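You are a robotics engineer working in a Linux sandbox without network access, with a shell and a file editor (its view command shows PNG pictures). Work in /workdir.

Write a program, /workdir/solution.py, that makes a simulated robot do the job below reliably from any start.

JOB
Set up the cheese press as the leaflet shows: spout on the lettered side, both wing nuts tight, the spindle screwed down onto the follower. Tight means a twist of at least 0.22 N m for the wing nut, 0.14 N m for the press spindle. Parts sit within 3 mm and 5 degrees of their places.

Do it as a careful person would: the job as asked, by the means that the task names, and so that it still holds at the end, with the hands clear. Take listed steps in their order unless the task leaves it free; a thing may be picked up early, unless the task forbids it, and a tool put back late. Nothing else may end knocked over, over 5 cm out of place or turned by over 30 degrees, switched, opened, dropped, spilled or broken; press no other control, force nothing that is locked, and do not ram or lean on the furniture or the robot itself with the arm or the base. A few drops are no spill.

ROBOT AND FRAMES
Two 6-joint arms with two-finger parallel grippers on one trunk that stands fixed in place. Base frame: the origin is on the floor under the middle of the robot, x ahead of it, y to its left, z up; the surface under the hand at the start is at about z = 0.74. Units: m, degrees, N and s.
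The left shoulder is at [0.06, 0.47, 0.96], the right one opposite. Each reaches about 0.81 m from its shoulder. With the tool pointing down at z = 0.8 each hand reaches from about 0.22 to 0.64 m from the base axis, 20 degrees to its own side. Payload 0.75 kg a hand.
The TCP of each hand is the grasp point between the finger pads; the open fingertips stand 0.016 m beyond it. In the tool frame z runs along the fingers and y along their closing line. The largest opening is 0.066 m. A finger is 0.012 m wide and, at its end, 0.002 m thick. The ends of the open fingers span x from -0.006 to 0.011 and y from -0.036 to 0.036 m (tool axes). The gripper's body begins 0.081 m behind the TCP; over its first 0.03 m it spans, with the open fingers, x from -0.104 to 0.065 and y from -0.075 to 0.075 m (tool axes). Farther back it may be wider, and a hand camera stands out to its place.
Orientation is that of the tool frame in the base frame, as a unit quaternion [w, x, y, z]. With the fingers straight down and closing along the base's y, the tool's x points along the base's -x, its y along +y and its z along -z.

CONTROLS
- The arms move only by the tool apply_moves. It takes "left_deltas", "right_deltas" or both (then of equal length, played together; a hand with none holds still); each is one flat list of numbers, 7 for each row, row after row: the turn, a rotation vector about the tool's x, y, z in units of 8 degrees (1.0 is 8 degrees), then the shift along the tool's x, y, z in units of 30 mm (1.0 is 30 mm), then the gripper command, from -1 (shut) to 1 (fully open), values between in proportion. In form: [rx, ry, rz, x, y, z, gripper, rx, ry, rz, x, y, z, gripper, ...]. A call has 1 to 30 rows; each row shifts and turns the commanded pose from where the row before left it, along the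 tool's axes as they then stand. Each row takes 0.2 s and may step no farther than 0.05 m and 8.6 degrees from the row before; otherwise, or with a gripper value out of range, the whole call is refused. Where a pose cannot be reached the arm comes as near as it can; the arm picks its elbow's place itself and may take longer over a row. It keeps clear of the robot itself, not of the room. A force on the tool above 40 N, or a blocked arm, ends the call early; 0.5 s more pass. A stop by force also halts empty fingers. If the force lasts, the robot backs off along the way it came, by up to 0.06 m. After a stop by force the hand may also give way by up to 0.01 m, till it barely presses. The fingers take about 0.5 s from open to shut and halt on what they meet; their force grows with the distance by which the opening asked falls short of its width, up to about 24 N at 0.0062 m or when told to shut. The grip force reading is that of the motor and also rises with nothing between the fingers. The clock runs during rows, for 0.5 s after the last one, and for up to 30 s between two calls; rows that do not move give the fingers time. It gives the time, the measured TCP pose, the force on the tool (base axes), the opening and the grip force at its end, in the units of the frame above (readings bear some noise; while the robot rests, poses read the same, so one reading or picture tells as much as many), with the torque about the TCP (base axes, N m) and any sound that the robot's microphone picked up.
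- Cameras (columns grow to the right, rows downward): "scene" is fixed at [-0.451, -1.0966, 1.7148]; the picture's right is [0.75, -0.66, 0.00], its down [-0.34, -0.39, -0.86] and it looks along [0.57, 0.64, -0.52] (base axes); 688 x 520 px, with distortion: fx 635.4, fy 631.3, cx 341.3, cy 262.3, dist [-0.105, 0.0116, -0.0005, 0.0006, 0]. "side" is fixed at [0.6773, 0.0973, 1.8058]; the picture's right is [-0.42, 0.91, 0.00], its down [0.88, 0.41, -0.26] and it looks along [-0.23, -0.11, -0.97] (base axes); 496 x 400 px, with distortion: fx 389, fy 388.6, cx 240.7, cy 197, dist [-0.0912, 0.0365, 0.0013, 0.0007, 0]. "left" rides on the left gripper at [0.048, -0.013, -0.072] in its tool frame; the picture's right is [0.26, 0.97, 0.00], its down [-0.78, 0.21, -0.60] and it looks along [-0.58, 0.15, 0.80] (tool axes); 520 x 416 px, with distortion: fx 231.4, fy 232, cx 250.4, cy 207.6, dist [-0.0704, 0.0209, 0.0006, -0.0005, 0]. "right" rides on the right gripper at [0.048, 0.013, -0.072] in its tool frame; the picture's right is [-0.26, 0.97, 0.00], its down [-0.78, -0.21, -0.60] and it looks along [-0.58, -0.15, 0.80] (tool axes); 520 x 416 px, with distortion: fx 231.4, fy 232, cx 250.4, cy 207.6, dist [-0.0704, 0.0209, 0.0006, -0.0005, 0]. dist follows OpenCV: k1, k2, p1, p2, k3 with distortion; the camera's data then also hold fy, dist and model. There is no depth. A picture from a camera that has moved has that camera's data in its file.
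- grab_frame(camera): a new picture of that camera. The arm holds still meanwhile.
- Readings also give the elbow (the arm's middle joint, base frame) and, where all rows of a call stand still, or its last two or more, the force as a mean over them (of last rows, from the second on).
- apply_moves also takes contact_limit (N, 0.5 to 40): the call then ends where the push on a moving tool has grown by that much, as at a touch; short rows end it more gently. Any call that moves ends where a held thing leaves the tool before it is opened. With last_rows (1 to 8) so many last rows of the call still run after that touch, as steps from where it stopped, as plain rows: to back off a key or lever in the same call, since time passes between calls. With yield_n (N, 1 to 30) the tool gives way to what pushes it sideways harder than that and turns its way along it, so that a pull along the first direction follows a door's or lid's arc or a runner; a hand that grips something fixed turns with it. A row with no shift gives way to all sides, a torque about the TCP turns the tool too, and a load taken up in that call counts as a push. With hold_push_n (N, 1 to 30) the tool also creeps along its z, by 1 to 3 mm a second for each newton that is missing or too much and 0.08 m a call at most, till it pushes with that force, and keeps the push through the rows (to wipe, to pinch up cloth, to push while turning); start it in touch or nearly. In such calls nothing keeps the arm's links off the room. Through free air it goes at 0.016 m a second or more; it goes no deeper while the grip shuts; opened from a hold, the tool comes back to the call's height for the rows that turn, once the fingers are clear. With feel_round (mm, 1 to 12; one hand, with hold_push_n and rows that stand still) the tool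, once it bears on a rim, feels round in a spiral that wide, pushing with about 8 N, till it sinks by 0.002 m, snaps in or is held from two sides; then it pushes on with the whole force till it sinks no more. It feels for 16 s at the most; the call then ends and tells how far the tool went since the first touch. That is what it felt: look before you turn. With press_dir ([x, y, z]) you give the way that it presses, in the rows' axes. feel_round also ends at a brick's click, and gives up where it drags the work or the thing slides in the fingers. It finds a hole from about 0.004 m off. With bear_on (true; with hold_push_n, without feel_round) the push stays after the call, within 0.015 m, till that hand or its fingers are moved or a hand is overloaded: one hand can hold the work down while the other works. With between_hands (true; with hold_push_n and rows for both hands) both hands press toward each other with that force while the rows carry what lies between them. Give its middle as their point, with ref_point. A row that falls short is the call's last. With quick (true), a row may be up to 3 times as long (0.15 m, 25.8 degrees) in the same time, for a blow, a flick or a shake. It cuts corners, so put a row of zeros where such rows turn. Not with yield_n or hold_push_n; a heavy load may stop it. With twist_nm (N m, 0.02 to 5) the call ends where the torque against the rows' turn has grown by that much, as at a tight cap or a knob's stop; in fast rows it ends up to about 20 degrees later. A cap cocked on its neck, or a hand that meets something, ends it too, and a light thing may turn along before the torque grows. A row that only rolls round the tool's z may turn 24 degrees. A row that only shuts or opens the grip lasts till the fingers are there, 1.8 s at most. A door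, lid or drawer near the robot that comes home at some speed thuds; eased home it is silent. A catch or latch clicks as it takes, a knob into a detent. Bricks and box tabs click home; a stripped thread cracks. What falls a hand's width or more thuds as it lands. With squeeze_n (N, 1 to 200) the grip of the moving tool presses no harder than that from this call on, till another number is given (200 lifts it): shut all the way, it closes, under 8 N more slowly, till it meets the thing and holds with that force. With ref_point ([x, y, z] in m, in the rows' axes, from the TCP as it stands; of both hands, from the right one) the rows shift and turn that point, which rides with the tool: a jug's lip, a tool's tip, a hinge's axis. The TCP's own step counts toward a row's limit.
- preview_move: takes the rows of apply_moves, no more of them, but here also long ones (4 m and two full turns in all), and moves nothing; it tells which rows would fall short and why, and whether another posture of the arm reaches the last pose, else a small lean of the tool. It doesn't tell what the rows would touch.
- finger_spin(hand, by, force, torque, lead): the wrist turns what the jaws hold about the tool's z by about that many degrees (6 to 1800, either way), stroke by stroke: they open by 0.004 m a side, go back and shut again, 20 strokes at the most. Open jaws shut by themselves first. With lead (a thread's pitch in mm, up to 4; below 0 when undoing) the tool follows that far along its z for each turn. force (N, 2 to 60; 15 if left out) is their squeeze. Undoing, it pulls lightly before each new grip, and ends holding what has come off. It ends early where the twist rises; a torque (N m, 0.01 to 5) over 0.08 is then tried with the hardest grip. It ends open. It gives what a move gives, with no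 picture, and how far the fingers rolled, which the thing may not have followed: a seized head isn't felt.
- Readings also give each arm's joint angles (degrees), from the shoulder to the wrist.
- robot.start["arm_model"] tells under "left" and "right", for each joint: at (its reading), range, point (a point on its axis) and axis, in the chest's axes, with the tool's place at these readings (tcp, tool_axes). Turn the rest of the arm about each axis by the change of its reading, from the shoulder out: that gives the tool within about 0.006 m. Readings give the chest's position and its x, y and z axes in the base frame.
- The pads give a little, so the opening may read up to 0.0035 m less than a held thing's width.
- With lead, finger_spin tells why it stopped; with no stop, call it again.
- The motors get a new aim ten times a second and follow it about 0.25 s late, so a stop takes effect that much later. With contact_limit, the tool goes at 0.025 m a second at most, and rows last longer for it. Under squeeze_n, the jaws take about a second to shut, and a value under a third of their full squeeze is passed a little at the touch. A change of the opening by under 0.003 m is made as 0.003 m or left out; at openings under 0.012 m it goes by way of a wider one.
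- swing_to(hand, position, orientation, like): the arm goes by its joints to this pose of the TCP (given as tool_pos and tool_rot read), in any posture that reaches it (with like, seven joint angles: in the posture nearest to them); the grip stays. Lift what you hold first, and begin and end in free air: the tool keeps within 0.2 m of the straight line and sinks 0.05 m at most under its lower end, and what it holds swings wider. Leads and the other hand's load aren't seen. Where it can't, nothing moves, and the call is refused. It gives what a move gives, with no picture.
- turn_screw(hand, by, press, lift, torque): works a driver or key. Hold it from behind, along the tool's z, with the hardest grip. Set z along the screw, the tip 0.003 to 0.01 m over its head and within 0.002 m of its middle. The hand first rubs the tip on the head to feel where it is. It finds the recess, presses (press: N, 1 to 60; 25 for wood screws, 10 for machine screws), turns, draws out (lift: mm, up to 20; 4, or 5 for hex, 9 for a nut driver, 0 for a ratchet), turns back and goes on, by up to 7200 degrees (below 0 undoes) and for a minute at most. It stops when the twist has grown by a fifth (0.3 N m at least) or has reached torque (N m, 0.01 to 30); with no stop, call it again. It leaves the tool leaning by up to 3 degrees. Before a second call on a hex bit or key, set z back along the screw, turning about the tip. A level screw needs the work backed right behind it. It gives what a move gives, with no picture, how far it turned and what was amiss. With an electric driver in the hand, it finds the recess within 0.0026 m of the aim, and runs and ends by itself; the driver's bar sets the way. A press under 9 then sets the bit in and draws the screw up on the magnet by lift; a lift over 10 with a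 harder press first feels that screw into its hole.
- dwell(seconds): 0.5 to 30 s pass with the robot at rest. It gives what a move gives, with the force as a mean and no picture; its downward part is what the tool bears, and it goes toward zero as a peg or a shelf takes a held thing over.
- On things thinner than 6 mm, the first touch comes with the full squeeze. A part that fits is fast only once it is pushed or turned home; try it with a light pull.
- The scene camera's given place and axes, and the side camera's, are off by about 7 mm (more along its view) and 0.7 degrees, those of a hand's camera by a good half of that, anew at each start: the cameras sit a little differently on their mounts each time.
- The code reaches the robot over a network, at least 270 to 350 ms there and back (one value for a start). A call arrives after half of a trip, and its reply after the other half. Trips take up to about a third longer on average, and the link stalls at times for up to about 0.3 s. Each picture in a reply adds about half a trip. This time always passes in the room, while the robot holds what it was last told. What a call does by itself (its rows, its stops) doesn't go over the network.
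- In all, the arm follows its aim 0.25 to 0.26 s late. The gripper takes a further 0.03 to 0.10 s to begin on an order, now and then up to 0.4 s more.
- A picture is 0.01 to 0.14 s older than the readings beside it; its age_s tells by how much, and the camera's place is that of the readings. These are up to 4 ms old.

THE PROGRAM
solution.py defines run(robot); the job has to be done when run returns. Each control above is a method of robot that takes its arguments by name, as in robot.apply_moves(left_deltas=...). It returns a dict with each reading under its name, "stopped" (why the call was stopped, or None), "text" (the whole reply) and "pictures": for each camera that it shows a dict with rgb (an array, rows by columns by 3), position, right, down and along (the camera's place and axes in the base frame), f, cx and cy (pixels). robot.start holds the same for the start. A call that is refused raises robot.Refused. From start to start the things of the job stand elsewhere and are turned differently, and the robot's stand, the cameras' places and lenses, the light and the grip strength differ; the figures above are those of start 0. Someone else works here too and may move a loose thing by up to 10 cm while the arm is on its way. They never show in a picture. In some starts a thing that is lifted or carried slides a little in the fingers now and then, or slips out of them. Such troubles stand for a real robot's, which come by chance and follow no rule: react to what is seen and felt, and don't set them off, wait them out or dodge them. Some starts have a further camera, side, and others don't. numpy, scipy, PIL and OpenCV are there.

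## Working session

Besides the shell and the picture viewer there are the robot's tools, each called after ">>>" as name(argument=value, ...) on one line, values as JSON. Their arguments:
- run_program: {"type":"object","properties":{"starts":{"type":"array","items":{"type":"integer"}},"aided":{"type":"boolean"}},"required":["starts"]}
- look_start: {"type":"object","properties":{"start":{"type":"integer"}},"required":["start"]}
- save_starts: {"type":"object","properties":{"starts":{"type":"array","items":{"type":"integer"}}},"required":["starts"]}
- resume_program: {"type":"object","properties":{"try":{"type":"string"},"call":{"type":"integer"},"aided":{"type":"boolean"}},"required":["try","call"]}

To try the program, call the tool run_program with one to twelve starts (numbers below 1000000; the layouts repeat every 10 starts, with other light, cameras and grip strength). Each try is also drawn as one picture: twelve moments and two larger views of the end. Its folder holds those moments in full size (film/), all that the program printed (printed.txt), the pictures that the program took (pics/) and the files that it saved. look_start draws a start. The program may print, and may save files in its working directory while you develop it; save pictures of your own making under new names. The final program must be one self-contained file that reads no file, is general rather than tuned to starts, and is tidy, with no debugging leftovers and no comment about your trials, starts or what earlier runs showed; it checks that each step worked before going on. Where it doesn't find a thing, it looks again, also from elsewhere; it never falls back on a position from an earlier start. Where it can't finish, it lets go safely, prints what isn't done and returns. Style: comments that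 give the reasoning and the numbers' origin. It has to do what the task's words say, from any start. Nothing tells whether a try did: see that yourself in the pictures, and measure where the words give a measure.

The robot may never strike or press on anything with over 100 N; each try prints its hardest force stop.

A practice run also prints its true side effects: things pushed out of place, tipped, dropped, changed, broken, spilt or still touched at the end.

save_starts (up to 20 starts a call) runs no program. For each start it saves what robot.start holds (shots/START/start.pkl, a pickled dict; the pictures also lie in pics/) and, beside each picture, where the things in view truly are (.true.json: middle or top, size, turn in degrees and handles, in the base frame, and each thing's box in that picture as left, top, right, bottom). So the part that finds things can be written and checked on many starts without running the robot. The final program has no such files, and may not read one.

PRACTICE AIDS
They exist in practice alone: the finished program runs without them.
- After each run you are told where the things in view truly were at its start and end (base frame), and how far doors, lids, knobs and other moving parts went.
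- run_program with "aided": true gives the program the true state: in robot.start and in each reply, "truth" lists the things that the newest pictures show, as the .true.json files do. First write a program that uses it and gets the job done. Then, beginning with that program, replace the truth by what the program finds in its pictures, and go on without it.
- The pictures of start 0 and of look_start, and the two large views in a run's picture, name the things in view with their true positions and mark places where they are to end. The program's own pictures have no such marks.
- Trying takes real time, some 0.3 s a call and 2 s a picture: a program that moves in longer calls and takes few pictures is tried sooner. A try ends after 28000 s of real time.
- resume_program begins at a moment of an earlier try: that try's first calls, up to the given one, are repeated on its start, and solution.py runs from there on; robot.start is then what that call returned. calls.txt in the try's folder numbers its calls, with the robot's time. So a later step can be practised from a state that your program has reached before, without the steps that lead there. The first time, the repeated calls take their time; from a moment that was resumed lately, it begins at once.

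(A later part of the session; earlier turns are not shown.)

View /workdir/v/a.png

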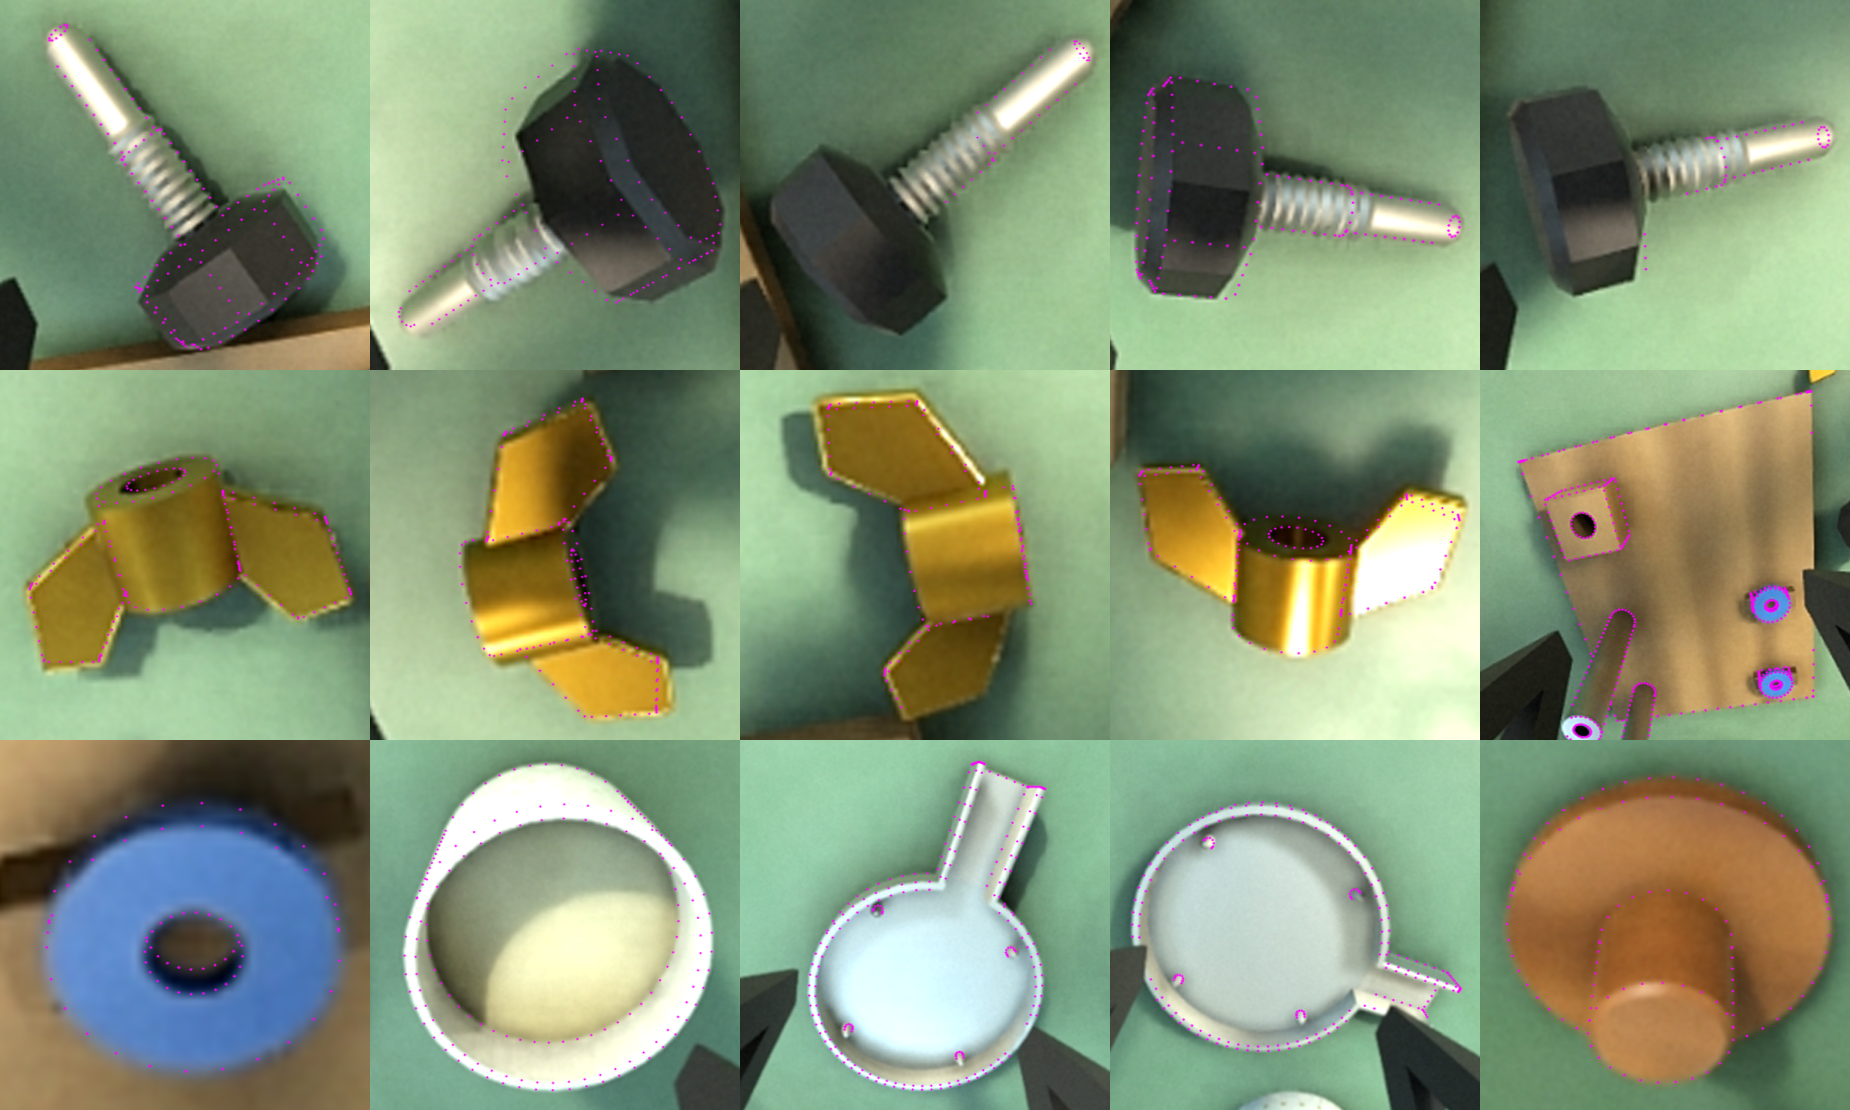

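```bash
cd /workdir; ls; ls dev runs; cat dev/x_lib.py
```

```text
dev
pics
runs
shots
solution.py
start0
v
dev:
cal.pkl
m1.py
m2.py
m3.py
m4.py
m5.py
m6.py
mont.py
x1.py
x2.py
x3.py
x4.py
x_lib.py
x_vis.py
zoom.py

runs:
002_start0
003_start0
004_start0
005_start0
005_start16
006_start16
import numpy as np, pickle, time
from scipy.spatial.transform import Rotation as Rot
np.set_printoptions(precision=4, suppress=True, linewidth=200)
def q2R(q): return Rot.from_quat([q[1],q[2],q[3],q[0]]).as_matrix()
def R2q(R):
    x,y,z,w=Rot.from_matrix(R).as_quat(); return [float(w),float(x),float(y),float(z)]
DOWN=np.diag([-1.,1,-1])
def Rz(a): a=np.radians(a); c,s=np.cos(a),np.sin(a); return np.array([[c,-s,0],[s,c,0],[0,0,1]])
def Ry(a): a=np.radians(a); c,s=np.cos(a),np.sin(a); return np.array([[c,0,s],[0,1,0],[-s,0,c]])
def Rx(a): a=np.radians(a); c,s=np.cos(a),np.sin(a); return np.array([[1,0,0],[0,c,-s],[0,s,c]])
SH={'left':np.array([0.06,0.47,0.96]),'right':np.array([0.06,-0.47,0.96])}
SG={'left':-1,'right':1}
L1=np.hypot(.3,.06);A1=np.degrees(np.arctan2(.06,.3));L2=.3;L3=.1997
def fk(h,q):
    s=SG[h]; R=Rz(s*q[0])@Ry(q[1]); p=SH[h]+R@[.06,0,.3]; R=R@Ry(q[3]); p=p+R@[0,0,L2]
    R=R@Rz(s*q[4])@Ry(q[5])@Rz(s*q[6]); return p+R@[0,0,L3],R
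def wrap(a): return (a+180)%360-180
def ik(h,p,R):
    s=SG[h]; w=p-R[:,2]*L3-SH[h]; d=np.linalg.norm(w)
    if d>L1+L2-0.002: return None
    q1=np.degrees(np.arctan2(w[1],w[0])); e=np.degrees(np.arccos((d*d-L1*L1-L2*L2)/(2*L1*L2)))
    a=np.degrees(np.arctan2(np.hypot(w[0],w[1]),w[2])-np.arctan2(L2*np.sin(np.radians(e)),L1+L2*np.cos(np.radians(e))))
    q2=a-A1;q4=e+A1
    M=(Rz(q1)@Ry(q2+q4)).T@R
    q6=np.degrees(np.arccos(np.clip(M[2,2],-1,1))); q5=np.degrees(np.arctan2(M[1,2],M[0,2])); q7=np.degrees(np.arctan2(M[2,1],-M[2,0]))
    q=np.array([s*q1,q2,0,q4,s*q5,q6,s*q7])
    if q2>69 or q2<-103 or q6>125 or abs(q5)>174 or abs(q7)>174: return None
    return q
def tool(az,tilt,roll=0):
    return Rz(az)@Ry(180-tilt)@Rz(roll)
CAMP={'left':np.array([0.048,-0.013,-0.072]),'right':np.array([0.048,0.013,-0.072])}
def aim(h,target,dist,az,tilt,roll=0,off=12):
    R=tool(az,tilt,roll); d=-CAMP[h]/np.linalg.norm(CAMP[h]); d=Ry(off)@d
    return np.array(target)-R@(CAMP[h]+d*dist),R
class Bot:
    def __init__(s,robot):
        s.robot=robot; s.r=robot.start; s.log=[]; s.g={'left':1.,'right':1.}
    def pose(s,h): return np.array(s.r[h+'_tool_pos']), q2R(s.r[h+'_tool_rot'])
    def rows(s,p0,R0,p,R,g,step=0.03,n=None):
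        rv=Rot.from_matrix(R0.T@R).as_rotvec()
        n=n or int(max(1,np.ceil(np.linalg.norm(p-p0)/step),np.ceil(np.degrees(np.linalg.norm(rv))/8)))
        rows=[];Rc=R0
        for i in range(n):
            rows+=list(np.degrees(rv)/n/8)+list(Rc.T@(p-p0)/n/0.03)+[g]
            Rc=Rc@Rot.from_rotvec(rv/n).as_matrix()
        return [float(x) for x in rows]
    def say(s,h,tag=''):
        r=s.r; print(tag,h,r['t'],'p',np.array(r[h+'_tool_pos']),'F',r[h+'_wrist_force'],'T',r[h+'_ft_torque'],'gap',r[h+'_finger_gap'],r[h+'_finger_force'],'q',r[h+'_joint angles'],r['stopped'])
    def move(s,h,p,R,g=None,step=0.03,**kw):
        if g is not None: s.g[h]=g
        p=np.array(p,float);p0,R0=s.pose(h)
        s.r=s.robot.apply_moves(**{h+'_deltas':s.rows(p0,R0,p,R,s.g[h],step)},**kw)
        p1,R1=s.pose(h); s.say(h,f'move err {(p1-p)*1000} {np.degrees(Rot.from_matrix(R.T@R1).as_rotvec()).round(1)}')
    def swing(s,h,p,R):
        q=ik(h,np.array(p),R)
        if q is None: print('no ik',h,p); return False
        try: s.r=s.robot.swing_to(hand=h,position=[float(x) for x in p],orientation=R2q(R),like=[float(x) for x in q])
        except s.robot.Refused as e: print('refused',e); return False
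        p1,R1=s.pose(h); s.say(h,f'swing err {(p1-p)*1000} {np.degrees(Rot.from_matrix(R.T@R1).as_rotvec()).round(1)}'); return True
    def grip(s,h,g,**kw):
        s.g[h]=g; s.r=s.robot.apply_moves(**{h+'_deltas':[0,0,0,0,0,0,float(g)]},**kw); s.say(h,'grip')
    def grab(s,c,tag=''):
        r=s.robot.grab_frame(camera=c); s.log.append(dict(tag=tag,cam=c,pic=r['pictures'][c],truth=r.get('truth'),read={k:v for k,v in s.r.items() if k not in('pictures','truth')})); print('PIC',len(s.log)-1,c,tag); return r
    def save(s): pickle.dump(s.log,open('log.pkl','wb'))
```

```bash
cd /workdir; cat dev/x_vis.py; cat solution.py | tail -80
```

```text
import numpy as np, cv2, pickle
from x_lib import *
def rotv(v): return Rot.from_rotvec(v).as_matrix()
def T(p=(0,0,0),R=np.eye(3)):
    M=np.eye(4);M[:3,:3]=R;M[:3,3]=p;return M
def app(M,P): return P@M[:3,:3].T+M[:3,3]
inv=np.linalg.inv
class View:
    def __init__(s,pic):
        s.rgb=pic['rgb'];s.img=cv2.GaussianBlur(s.rgb.astype(np.float32),(0,0),0.6)
        s.f=np.array([pic['f'],pic.get('fy',pic['f'])]);s.c=np.array([pic['cx'],pic['cy']]);s.dist=np.array(pic['dist'],float)
        R=np.array([pic['right'],pic['down'],pic['along']]).T; u,_,vt=np.linalg.svd(R)
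        s.T=T(pic['position'],u@vt); s.T0=s.T.copy(); s.mask=None
    def pix(s,Q):
        z=np.maximum(Q[...,2],1e-4);x=Q[...,0]/z;y=Q[...,1]/z;r2=x*x+y*y;k1,k2,p1,p2,k3=s.dist
        k=1+r2*(k1+r2*(k2+r2*k3))
        return np.stack([x*k+2*p1*x*y+p2*(r2+2*x*x),y*k+p1*(r2+2*y*y)+2*p2*x*y],-1)*s.f+s.c
    def project(s,P): return s.pix(app(inv(s.T),P))
    def ray(s,uv):
        K=np.array([[s.f[0],0,s.c[0]],[0,s.f[1],s.c[1]],[0,0,1]])
        n=cv2.undistortPoints(np.array(uv,float).reshape(-1,1,2),K,s.dist).reshape(-1,2)
        return np.c_[n,np.ones(len(n))]@s.T[:3,:3].T
    def onz(s,uv,z):
        d=s.ray(uv);c=s.T[:3,3];return c+d*((z-c[2])/d[:,2:])
    def sample(s,uv): return cv2.remap(s.img,uv[...,0].astype(np.float32),uv[...,1].astype(np.float32),cv2.INTER_LINEAR,borderMode=cv2.BORDER_REPLICATE)
class Model:
    def __init__(s): s.P=np.zeros((0,3));s.D=np.zeros((0,3));s.cyls=[];s.solids=[];s.sil=[];s.step=0.003
    def line(s,a,b,n=None):
        a,b=np.array(a,float),np.array(b,float);L=np.linalg.norm(b-a);n=n or max(2,int(round(L/s.step)))
        s.P=np.vstack([s.P,a+np.outer((np.arange(n)+.5)/n,b-a)]);s.D=np.vstack([s.D,np.tile((b-a)/L,(n,1))])
    def circle(s,x,y,z,r,n=None,keep=None):
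        n=n or max(16,int(2*np.pi*r/s.step));a=np.arange(n)*2*np.pi/n
        P=np.c_[x+r*np.cos(a),y+r*np.sin(a),np.full(n,z)];D=np.c_[-np.sin(a),np.cos(a),np.zeros(n)]
        k=keep(P) if keep else np.ones(n,bool)
        s.P=np.vstack([s.P,P[k]]);s.D=np.vstack([s.D,D[k]])
    def cyl(s,x,y,z0,z1,r,bore=0,rims=(1,1),n=None,ns=None):
        for z,k in zip((z0,z1),rims):
            if k:
                s.circle(x,y,z,r,n)
                if bore: s.circle(x,y,z,bore,n)
        s.sil.append((x,y,z0,z1,r,ns or max(2,int(round((z1-z0)/s.step)))));s.cyls.append((x,y,z0,z1,r,bore))
    def prism(s,poly,lo,hi,axis=2,edges=True,n=None):
        poly=np.array(poly,float);ax=[i for i in range(3) if i!=axis]
        def up(p,h): v=np.zeros(3);v[ax]=p;v[axis]=h;return v
        pl=[np.r_[up([0,0],1),hi],np.r_[up([0,0],-1),-lo]]
        for a,b in zip(poly,np.roll(poly,-1,0)):
            m=np.array([b[1]-a[1],a[0]-b[0]]);m/=np.linalg.norm(m)
            if m@(poly.mean(0)-a)>0:m=-m
            pl.append(np.r_[up(m,0),m@a])
            if edges: s.line(up(a,lo),up(b,lo),n);s.line(up(a,hi),up(b,hi),n);s.line(up(a,lo),up(a,hi),n)
        s.solids.append(np.array(pl))
    def box(s,x0,x1,y0,y1,z0,z1,**k): s.prism([(x0,y0),(x1,y0),(x1,y1),(x0,y1)],z0,z1,**k)
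    def contour(s,c):
        P=[s.P];D=[s.D]
        for x,y,z0,z1,r,n in s.sil:
            d=np.hypot(c[0]-x,c[1]-y);a=np.arctan2(c[1]-y,c[0]-x);b=np.arccos(min(r/d,1))
            for t in(a+b,a-b):
                P.append(np.c_[np.full(n,x+r*np.cos(t)),np.full(n,y+r*np.sin(t)),z0+(np.arange(n)+.5)/n*(z1-z0)]);D.append(np.tile([0,0,1.],(n,1)))
        return np.vstack(P),np.vstack(D)
    def hides(s,P,c,shrink=0.0002):
        d=c-P;L=np.linalg.norm(d,axis=1);d=d/L[:,None]+1e-9;hid=np.zeros(len(P),bool)
        for pl in s.solids:
            den=d@pl[:,:3].T;t=(pl[:,3]-shrink-P@pl[:,:3].T)/den
            hid|=np.minimum(np.where(den>0,t,9).min(1),L)>np.maximum(np.where(den<0,t,-9).max(1),0)
        A=d[:,0]**2+d[:,1]**2
        for x,y,z0,z1,r,bore in s.cyls:
            ta,tb=(z0+shrink-P[:,2])/d[:,2],(z1-shrink-P[:,2])/d[:,2]
            px,py=P[:,0]-x,P[:,1]-y;m=-(px*d[:,0]+py*d[:,1])/A;e=(px*px+py*py)/A-m*m
            w=np.sqrt(np.maximum((r-shrink)**2/A-e,0))
            lo=np.maximum(np.maximum(np.minimum(ta,tb),0),m-w);hi=np.minimum(np.minimum(np.maximum(ta,tb),L),m+w)
            k=hi>lo
            if bore:
                w=np.sqrt(np.maximum((bore+shrink)**2/A-e,0));k&=(lo<m-w)|(hi>m+w)
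            hid|=k
        return hid
def visible(v,m,M,others=()):
    c=v.T[:3,3];cl=app(inv(M),c);P,D=m.contour(cl);W=app(M,P);Q=app(inv(v.T),W);uv=v.pix(Q);h,w=v.rgb.shape[:2]
    ok=(Q[:,2]>0.01)&(np.hypot(Q[:,0],Q[:,1])<1.7*Q[:,2])&(uv>3).all(1)&(uv<[w-4,h-4]).all(1)&~m.hides(P,cl)
    for m2,M2 in others: ok&=~m2.hides(app(inv(M2),W),app(inv(M2),c))
    if v.mask is not None:
        i=np.clip(uv.round().astype(int),0,[w-1,h-1]);ok&=~v.mask[i[:,1],i[:,0]]
    t=v.project(W+1e-4*D@M[:3,:3].T)-uv;t/=np.linalg.norm(t,axis=1)[:,None]+1e-12
    return ok,P,uv,np.c_[t[:,1],-t[:,0]]
def edges(v,uv,n,reach):
    s=np.arange(-reach-1,reach+1.01,0.5);t=np.c_[-n[:,1],n[:,0]]
    base=uv[:,None]+n[:,None]*s[None,:,None]
    I=sum(v.sample(base+k*t[:,None]) for k in(-1,0,1))/3
    g=np.linalg.norm(I[:,2:]-I[:,:-2],axis=2);s=s[1:-1]
    pk=(g[:,1:-1]>=g[:,:-2])&(g[:,1:-1]>g[:,2:]);a,b,c=g[:,:-2],g[:,1:-1],g[:,2:]
    off=s[1:-1]+0.25*(a-c)/np.minimum(a-2*b+c,-1e-6)
    st=b/(I[:,2:-2].mean(2)+25)
    sc=pk*np.minimum(st,0.25)*np.exp(-0.5*(off/(0.7*reach))**2)
    j=sc.argmax(1);i=np.arange(len(uv));return off[i,j],st[i,j]*pk[i,j]
def darkmask(v):
    g=v.img.max(2);sat=(g-v.img.min(2))
    m=((g<75)&(sat<22)).astype(np.uint8);m=cv2.morphologyEx(m,cv2.MORPH_OPEN,np.ones((5,5),np.uint8))
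    n,lab=cv2.connectedComponents(m);keep=set(lab[-1])|set(lab[200:,0])|set(lab[200:,-1]);keep.discard(0)
    v.mask=cv2.dilate(np.isin(lab,list(keep)).astype(np.uint8),np.ones((7,7),np.uint8))>0
def bump(M,x): return T(M[:3,3]+x[:3],rotv(x[3:6])@M[:3,:3])
def draw(v,bodies,s=2,roi=None,gain=1.2):
    im=cv2.resize(np.clip(v.rgb[:,:,::-1]*gain,0,255).astype(np.uint8),None,fx=s,fy=s,interpolation=cv2.INTER_CUBIC)
    for k,(m,M) in enumerate(bodies):
        ok,P,uv,n=visible(v,m,M,[b for j,b in enumerate(bodies) if j!=k])
        for p in uv[ok]: cv2.circle(im,tuple(((p+.5)*s*16-8).round().astype(int)),14,(255,0,255),-1,cv2.LINE_AA,4)
    if roi is not None: x,y,w,h=roi; im=im[max(y,0)*s:(y+h)*s,max(x,0)*s:(x+w)*s]
    return im
def score_map(v,uv,n,reach):
    gx=cv2.Sobel(v.img,-1,1,0)/8;gy=cv2.Sobel(v.img,-1,0,1)/8;den=(v.img.mean(2)+25)
    if not hasattr(v,'maps'):
        v.maps=[]
        for k in range(8):
            a=k*np.pi/8;g=np.linalg.norm(gx*np.cos(a)+gy*np.sin(a),axis=2)-np.linalg.norm(-gx*np.sin(a)+gy*np.cos(a),axis=2)
            g=np.clip(g/den/0.1,0,1)
            if v.mask is not None: g[v.mask]=0.15
            v.maps.append(cv2.copyMakeBorder(cv2.GaussianBlur(cv2.dilate(g,np.ones((3,3),np.uint8)),(0,0),1.2),80,80,80,80,cv2.BORDER_CONSTANT,value=0.15))
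    S=np.zeros((2*reach+1,2*reach+1),np.float32);b=(np.round(np.arctan2(n[:,1],n[:,0])/np.pi*8)%8).astype(int)
    for (x,y),k in zip(uv.round().astype(int)+80,b): S+=v.maps[k][y-reach:y+reach+1,x-reach:x+reach+1]
    return S/max(len(uv),1)
def coarse(v,bodies,reach=30):
    best=(-1,None);T0=v.T.copy()
    for roll in(-4,-2,0,2,4):
      for dz in(-.012,0,.012):
        v.T=T0@T([0,0,dz],Rz(roll));U=[];N=[]
        for k,(m,M) in enumerate(bodies):
            ok,P,uv,n=visible(v,m,M);U.append(uv[ok]);N.append(n[ok])
        S=score_map(v,np.vstack(U),np.vstack(N),reach);y,x=np.unravel_index(S.argmax(),S.shape)
        if S.max()>best[0]: best=(S.max(),v.T@T(R=rotv(np.array([y-reach,-(x-reach),0])/v.f[0]*0.85)))
    v.T=best[1];return best[0]
def solve(views,build,x0,sig,reaches=(8,6,4,3,2,2),camsig=(0.01,0.06),verbose=False):
    """build(x)->bodies per view index.  Fits shape/pose numbers x and a free correction of each camera."""
    x=np.array(x0,float);sig=np.array(sig,float);nx=len(x);N=nx+6*len(views)
    for reach in reaches:
        H=np.zeros((N,N));g=np.zeros(N);H[:nx,:nx]=np.diag(1/sig**2);g[:nx]=(x0-x)/sig**2
        B=build(x);Bs=[build(x+np.eye(nx)[k]*sig[k]*1e-3) for k in range(nx)];stats=[]
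        for vi,v in enumerate(views):
            bodies=B(vi) if callable(B) else B;c=v.T[:3,3];o=nx+6*vi;res=[]
            w=np.r_[[camsig[0]]*3,[camsig[1]]*3]**-2.;H[o:o+6,o:o+6]+=np.diag(w);g[o:o+6]+=w*np.r_[v.T0[:3,3]-c,Rot.from_matrix(v.T0[:3,:3]@v.T[:3,:3].T).as_rotvec()]
            for k,(m,M) in enumerate(bodies):
                ok,P,uv,n=visible(v,m,M,[b for j,b in enumerate(bodies) if j!=k])
                if ok.sum()==0: continue
                uv,n=uv[ok],n[ok];off,st=edges(v,uv,n,reach);W=app(M,P[ok]);J=np.zeros((len(uv),nx+6))
                for j in range(nx):
                    m2,M2=(Bs[j](vi) if callable(B) else Bs[j])[k];P2=m2.contour(app(inv(M2),c))[0]
                    if len(P2)==len(P): J[:,j]=((v.project(app(M2,P2[ok]))-uv)*n).sum(1)/(sig[j]*1e-3)
                for j in range(6): J[:,nx+j]=((v.pix(app(inv(bump(v.T,np.eye(6)[j]*1e-6)),W))-uv)*n).sum(1)/1e-6
                wt=np.clip(st/0.1,0,1)*(st>0.03)/(1+(off/(0.25*reach))**2)**2/1.0
                idx=np.r_[np.arange(nx),o+np.arange(6)];H[np.ix_(idx,idx)]+=J.T@(J*wt[:,None]);g[idx]+=J.T@(wt*off);res.append(np.abs(off)+9*(st<0.03))
            r=np.concatenate(res) if res else np.array([9.]);stats.append((len(r),round(float((r<1).mean()),2),round(float(np.median(r)),2)))
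        d=np.linalg.solve(H,g);x+=d[:nx]
        for vi,v in enumerate(views): v.T=bump(v.T,d[nx+6*vi:nx+6*vi+6])
    return x,np.sqrt(np.diag(inv(H))),stats
def Rx(a): a=np.radians(a); c,s=np.cos(a),np.sin(a); return np.array([[1,0,0],[0,c,-s],[0,s,c]])
SH={'left':np.array([0.06,0.47,0.96]),'right':np.array([0.06,-0.47,0.96])}
SG={'left':-1,'right':1}
L1=np.hypot(.3,.06);A1=np.degrees(np.arctan2(.06,.3));L2=.3;L3=.1997
def fk(h,q):
    s=SG[h]; R=Rz(s*q[0])@Ry(q[1]); p=SH[h]+R@[.06,0,.3]; R=R@Ry(q[3]); p=p+R@[0,0,L2]
    R=R@Rz(s*q[4])@Ry(q[5])@Rz(s*q[6]); return p+R@[0,0,L3],R
def wrap(a): return (a+180)%360-180
def ik(h,p,R):
    s=SG[h]; w=p-R[:,2]*L3-SH[h]; d=np.linalg.norm(w)
    if d>L1+L2-0.002: return None
    q1=np.degrees(np.arctan2(w[1],w[0])); e=np.degrees(np.arccos((d*d-L1*L1-L2*L2)/(2*L1*L2)))
    a=np.degrees(np.arctan2(np.hypot(w[0],w[1]),w[2])-np.arctan2(L2*np.sin(np.radians(e)),L1+L2*np.cos(np.radians(e))))
    q2=a-A1;q4=e+A1
    M=(Rz(q1)@Ry(q2+q4)).T@R
    q6=np.degrees(np.arccos(np.clip(M[2,2],-1,1))); q5=np.degrees(np.arctan2(M[1,2],M[0,2])); q7=np.degrees(np.arctan2(M[2,1],-M[2,0]))
    q=np.array([s*q1,q2,0,q4,s*q5,q6,s*q7])
    if q2>69 or q2<-103 or q6>125 or abs(q5)>174 or abs(q7)>174: return None
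    return q
def tool(az,tilt,roll=0):
    return Rz(az)@Ry(180-tilt)@Rz(roll)
CAMP={'left':np.array([0.048,-0.013,-0.072]),'right':np.array([0.048,0.013,-0.072])}
def aim(h,target,dist,az,tilt,roll=0,off=12):
    R=tool(az,tilt,roll); d=-CAMP[h]/np.linalg.norm(CAMP[h]); d=Ry(off)@d
    return np.array(target)-R@(CAMP[h]+d*dist),R
class Bot:
    def __init__(s,robot):
        s.robot=robot; s.r=robot.start; s.log=[]; s.g={'left':1.,'right':1.}
    def pose(s,h): return np.array(s.r[h+'_tool_pos']), q2R(s.r[h+'_tool_rot'])
    def rows(s,p0,R0,p,R,g,step=0.03,n=None):
        rv=Rot.from_matrix(R0.T@R).as_rotvec()
        n=n or int(max(1,np.ceil(np.linalg.norm(p-p0)/step),np.ceil(np.degrees(np.linalg.norm(rv))/8)))
        rows=[];Rc=R0
        for i in range(n):
            rows+=list(np.degrees(rv)/n/8)+list(Rc.T@(p-p0)/n/0.03)+[g]
            Rc=Rc@Rot.from_rotvec(rv/n).as_matrix()
        return [float(x) for x in rows]
    def say(s,h,tag=''):
        r=s.r; print(tag,h,r['t'],'p',np.array(r[h+'_tool_pos']),'F',r[h+'_wrist_force'],'T',r[h+'_ft_torque'],'gap',r[h+'_finger_gap'],r[h+'_finger_force'],'q',r[h+'_joint angles'],r['stopped'])
    def move(s,h,p,R,g=None,step=0.03,**kw):
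        if g is not None: s.g[h]=g
        p=np.array(p,float);p0,R0=s.pose(h)
        s.r=s.robot.apply_moves(**{h+'_deltas':s.rows(p0,R0,p,R,s.g[h],step)},**kw)
        p1,R1=s.pose(h); s.say(h,f'move err {(p1-p)*1000} {np.degrees(Rot.from_matrix(R.T@R1).as_rotvec()).round(1)}')
    def swing(s,h,p,R):
        q=ik(h,np.array(p),R)
        if q is None: print('no ik',h,p); return False
        try: s.r=s.robot.swing_to(hand=h,position=[float(x) for x in p],orientation=R2q(R),like=[float(x) for x in q])
        except s.robot.Refused as e: print('refused',e); return False
        p1,R1=s.pose(h); s.say(h,f'swing err {(p1-p)*1000} {np.degrees(Rot.from_matrix(R.T@R1).as_rotvec()).round(1)}'); return True
    def grip(s,h,g,**kw):
        s.g[h]=g; s.r=s.robot.apply_moves(**{h+'_deltas':[0,0,0,0,0,0,float(g)]},**kw); s.say(h,'grip')
    def grab(s,c,tag=''):
        r=s.robot.grab_frame(camera=c); s.log.append(dict(tag=tag,cam=c,pic=r['pictures'][c],truth=r.get('truth'),read={k:v for k,v in s.r.items() if k not in('pictures','truth')})); return r
    def save(s): pickle.dump(s.log,open('log.pkl','wb'))
V=[('right',[0.316,-0.319,0.76],0.13,0,0,0),('right',[0.316,-0.319,0.76],0.13,0,0,90),('right',[0.316,-0.319,0.76],0.14,0,0,-90),('right',[0.316,-0.319,0.76],0.13,0,0,-140),('right',[0.316,-0.319,0.76],0.13,60,-10,-60),
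('right',[0.356,-0.416,0.75],0.12,0,0,0),('right',[0.356,-0.416,0.75],0.12,0,0,90),('right',[0.356,-0.416,0.75],0.12,0,0,-90),('right',[0.356,-0.416,0.75],0.12,0,0,160),
('right',[0.41,-0.24,0.76],0.16,0,0,90),('right',[0.47,-0.3,0.76],0.26,0,0,0),('right',[0.47,-0.3,0.76],0.26,0,0,-90),('right',[0.52,-0.25,0.87],0.14,0,0,-60),
('right',[0.2,-0.2,0.8],0.25,40,0,-150),('right',[0.2,-0.05,0.8],0.25,60,0,-100),
('left',[0.458,0.433,0.8],0.19,0,0,0),('left',[0.458,0.433,0.8],0.19,0,0,90),('left',[0.458,0.433,0.8],0.19,0,0,-90),
('left',[0.5,0.284,0.75],0.19,0,0,0),('left',[0.5,0.284,0.75],0.19,0,0,-90),('left',[0.5,0.284,0.75],0.22,0,0,130),
('left',[0.743,0.368,0.76],0.2,0,20,0),('left',[0.743,0.368,0.76],0.17,20,35,0),
('left',[0.379,0.051,0.76],0.2,0,0,0),('left',[0.379,0.1,0.76],0.15,-20,0,0),
]
def run(robot):
    b=Bot(robot); b.say=lambda *a:None
    b.swing('left',[0.35,0.35,1.05],DOWN)
    last='right'
    for h,t,d,az,ti,ro in V:
        if h!=last: b.swing('right',[0.3,-0.4,1.05],DOWN); last=h
        p,R=aim(h,t,d,az,ti,ro)
        if ik(h,p,R) is None: print('skip',t); continue
        p0,R0=b.pose(h)
        def hi(p,R):
            for z in np.arange(1.0,p[2],-0.02):
                x=np.array([p[0],p[1],z])
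                if ik(h,x,R) is not None: return x
            return p
        b.move(h,hi(p0,R0),R0); b.swing(h,hi(p,R),R); b.move(h,p,R); b.grab(h,str(t))
    b.save()
```

View /workdir/start0/pics/000_scene.png

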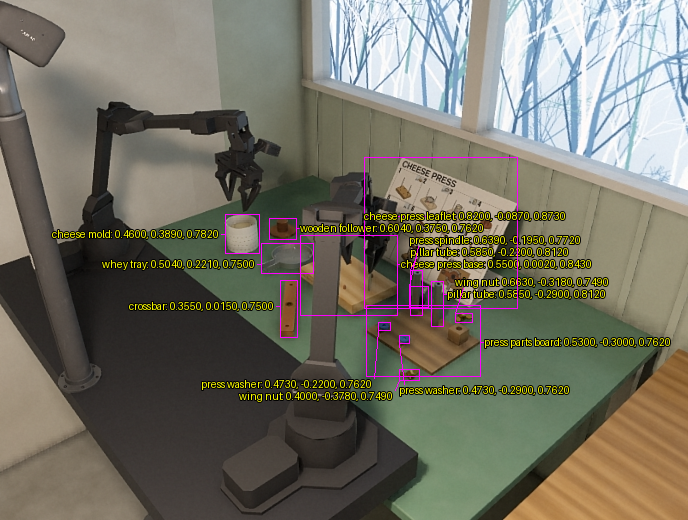

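View /workdir/v/b.png

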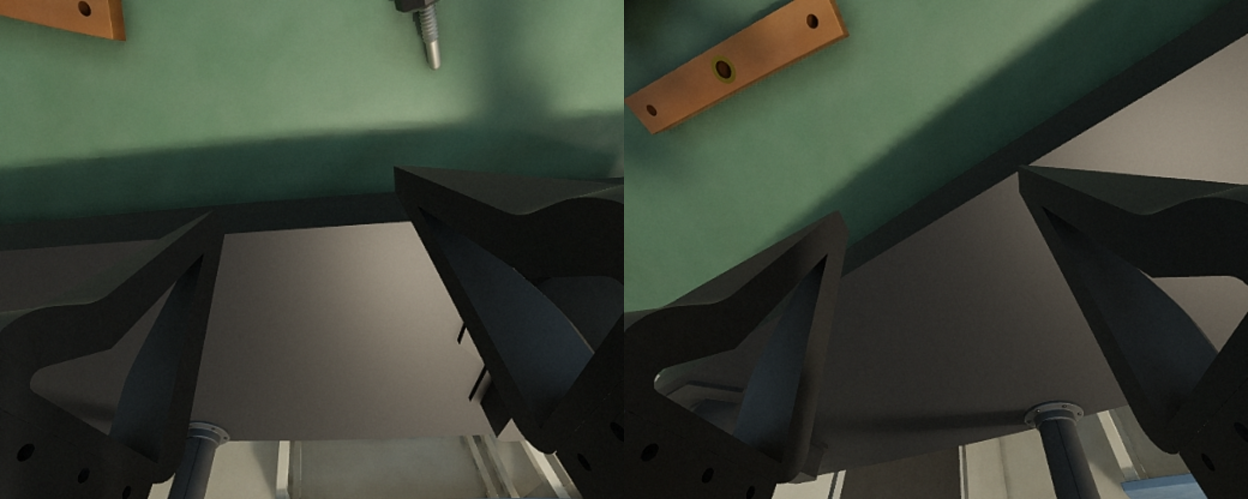

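```bash
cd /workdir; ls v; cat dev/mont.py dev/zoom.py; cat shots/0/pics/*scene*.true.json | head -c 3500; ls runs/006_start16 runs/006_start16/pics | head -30
```

```text
a.png
b.png
c.png
scene_a.png
scene_b.png
side_a.png
side_b.png
import sys,pickle,cv2,numpy as np
def mont(ims,out,cols=3,scale=1.0,labels=None):
    ims=[cv2.resize(i,None,fx=scale,fy=scale,interpolation=cv2.INTER_CUBIC) for i in ims]
    H=max(i.shape[0] for i in ims);W=max(i.shape[1] for i in ims)
    rows=(len(ims)+cols-1)//cols; M=np.zeros((rows*H,cols*W,3),np.uint8)
    for k,i in enumerate(ims):
        i=i.copy()
        if labels: cv2.putText(i,str(labels[k]),(3,14),0,0.5,(0,255,255),1)
        M[k//cols*H:k//cols*H+i.shape[0],k%cols*W:k%cols*W+i.shape[1]]=i
    cv2.imwrite(out,M)
if __name__=='__main__':
    log=pickle.load(open(sys.argv[1]+'/log.pkl','rb')); idx=eval(sys.argv[2]); cols=int(sys.argv[3]); sc=float(sys.argv[4])
    rot=len(sys.argv)>6
    mont([np.ascontiguousarray(log[i]['pic']['rgb'][::-1,::-1,::-1] if rot else log[i]['pic']['rgb'][:,:,::-1]) for i in idx],sys.argv[5],cols,sc,[f"{i} {log[i]['tag']}" for i in idx])
import sys,pickle,cv2,numpy as np
from mont import mont
def crop(rgb,x0,y0,w,h,s,grid=10,gain=1.0):
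    im=cv2.resize(np.ascontiguousarray(rgb[y0:y0+h,x0:x0+w,::-1]),None,fx=s,fy=s,interpolation=cv2.INTER_CUBIC)
    im=np.clip(im*gain,0,255).astype(np.uint8)
    for x in range((x0//grid+1)*grid,x0+w,grid):
        X=int((x-x0+.5)*s); cv2.line(im,(X,0),(X,6),(0,255,255),1); 
        if x%(2*grid)==0: cv2.putText(im,str(x),(X-12,18),0,0.4,(0,255,255),1)
    for y in range((y0//grid+1)*grid,y0+h,grid):
        Y=int((y-y0+.5)*s); cv2.line(im,(0,Y),(6,Y),(0,255,255),1)
        if y%(2*grid)==0: cv2.putText(im,str(y),(8,Y+4),0,0.4,(0,255,255),1)
    return im
{"time_s": 0.0, "things": [{"name": "cheese press base", "centre": [0.55, 0.002, 0.843], "size": [0.24, 0.16, 0.206], "yaw": -94.0, "tilt": 0, "foot_top_z": [0.74, 0.945], "box": [300, 235, 397, 315]}, {"name": "whey tray", "centre": [0.504, 0.221, 0.75], "size": [0.124, 0.167, 0.02], "yaw": -88.0, "tilt": 0, "foot_top_z": [0.74, 0.76], "box": [261, 243, 313, 273]}, {"name": "cheese mold", "centre": [0.46, 0.389, 0.782], "size": [0.096, 0.096, 0.085], "yaw": 69.0, "tilt": 0, "foot_top_z": [0.74, 0.825], "box": [225, 214, 259, 253]}, {"name": "wooden follower", "centre": [0.604, 0.375, 0.762], "size": [0.087, 0.087, 0.045], "yaw": -88.0, "tilt": 0, "foot_top_z": [0.74, 0.785], "box": [269, 218, 296, 239]}, {"name": "crossbar", "centre": [0.355, 0.015, 0.75], "size": [0.23, 0.034, 0.02], "yaw": 49.0, "tilt": 0, "foot_top_z": [0.74, 0.76], "box": [280, 280, 297, 337]}, {"name": "pillar tube", "centre": [0.585, -0.22, 0.812], "size": [0.02, 0.019, 0.124], "yaw": -90.0, "tilt": 0, "foot_top_z": [0.75, 0.874], "box": [410, 270, 422, 315]}, {"name": "press washer", "centre": [0.473, -0.22, 0.762], "size": [0.026, 0.025, 0.004], "yaw": -90.0, "tilt": 0, "foot_top_z": [0.76, 0.764], "box": [378, 322, 390, 330]}, {"name": "pillar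 tube", "centre": [0.585, -0.29, 0.812], "size": [0.02, 0.019, 0.124], "yaw": -90.0, "tilt": 0, "foot_top_z": [0.75, 0.874], "box": [431, 281, 443, 326]}, {"name": "press washer", "centre": [0.473, -0.29, 0.762], "size": [0.026, 0.025, 0.004], "yaw": -90.0, "tilt": 0, "foot_top_z": [0.76, 0.764], "box": [399, 335, 409, 343]}, {"name": "wing nut", "centre": [0.663, -0.318, 0.749], "size": [0.046, 0.017, 0.023], "yaw": -20.0, "tilt": 90, "foot_top_z": [0.74, 0.757], "box": [455, 313, 472, 322]}, {"name": "wing nut", "centre": [0.4, -0.378, 0.749], "size": [0.046, 0.017, 0.023], "yaw": 153.0, "tilt": 90, "foot_top_z": [0.74, 0.757], "box": [399, 369, 419, 380]}, {"name": "press spindle", "centre": [0.639, -0.195, 0.772], "size": [0.044, 0.044, 0.074], "yaw": -64.0, "tilt": 90, "foot_top_z": [0.75, 0.794], "box": [409, 286, 428, 307]}, {"name": "press parts board", "centre": [0.53, -0.3, 0.762], "size": [0.22, 0.18, 0.045], "yaw": -90.0, "tilt": 0, "foot_top_z": [0.74, 0.785], "box": [366, 305, 480, 376]}, {"name": "cheese press leaflet", "centre": [0.82, -0.087, 0.873], "size": [0.42, 0.193, 0.265], "yaw": -91.0, "tilt": 0, "foot_top_z": [0.74, 1.005], "box": [364, 157, 517, 308]}]}runs/006_start16:
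calls.txt
film
film.png
log.pkl
pics
printed.txt
solution.py

runs/006_start16/pics:
000_left.json
000_left.png
000_right.json
000_right.png
000_scene.json
000_scene.png
000_side.json
000_side.png
006_right.json
006_right.png
011_right.json
011_right.png
016_right.json
016_right.png
021_right.json
021_right.png
026_right.json
026_right.png
031_right.json
031_right.png
```

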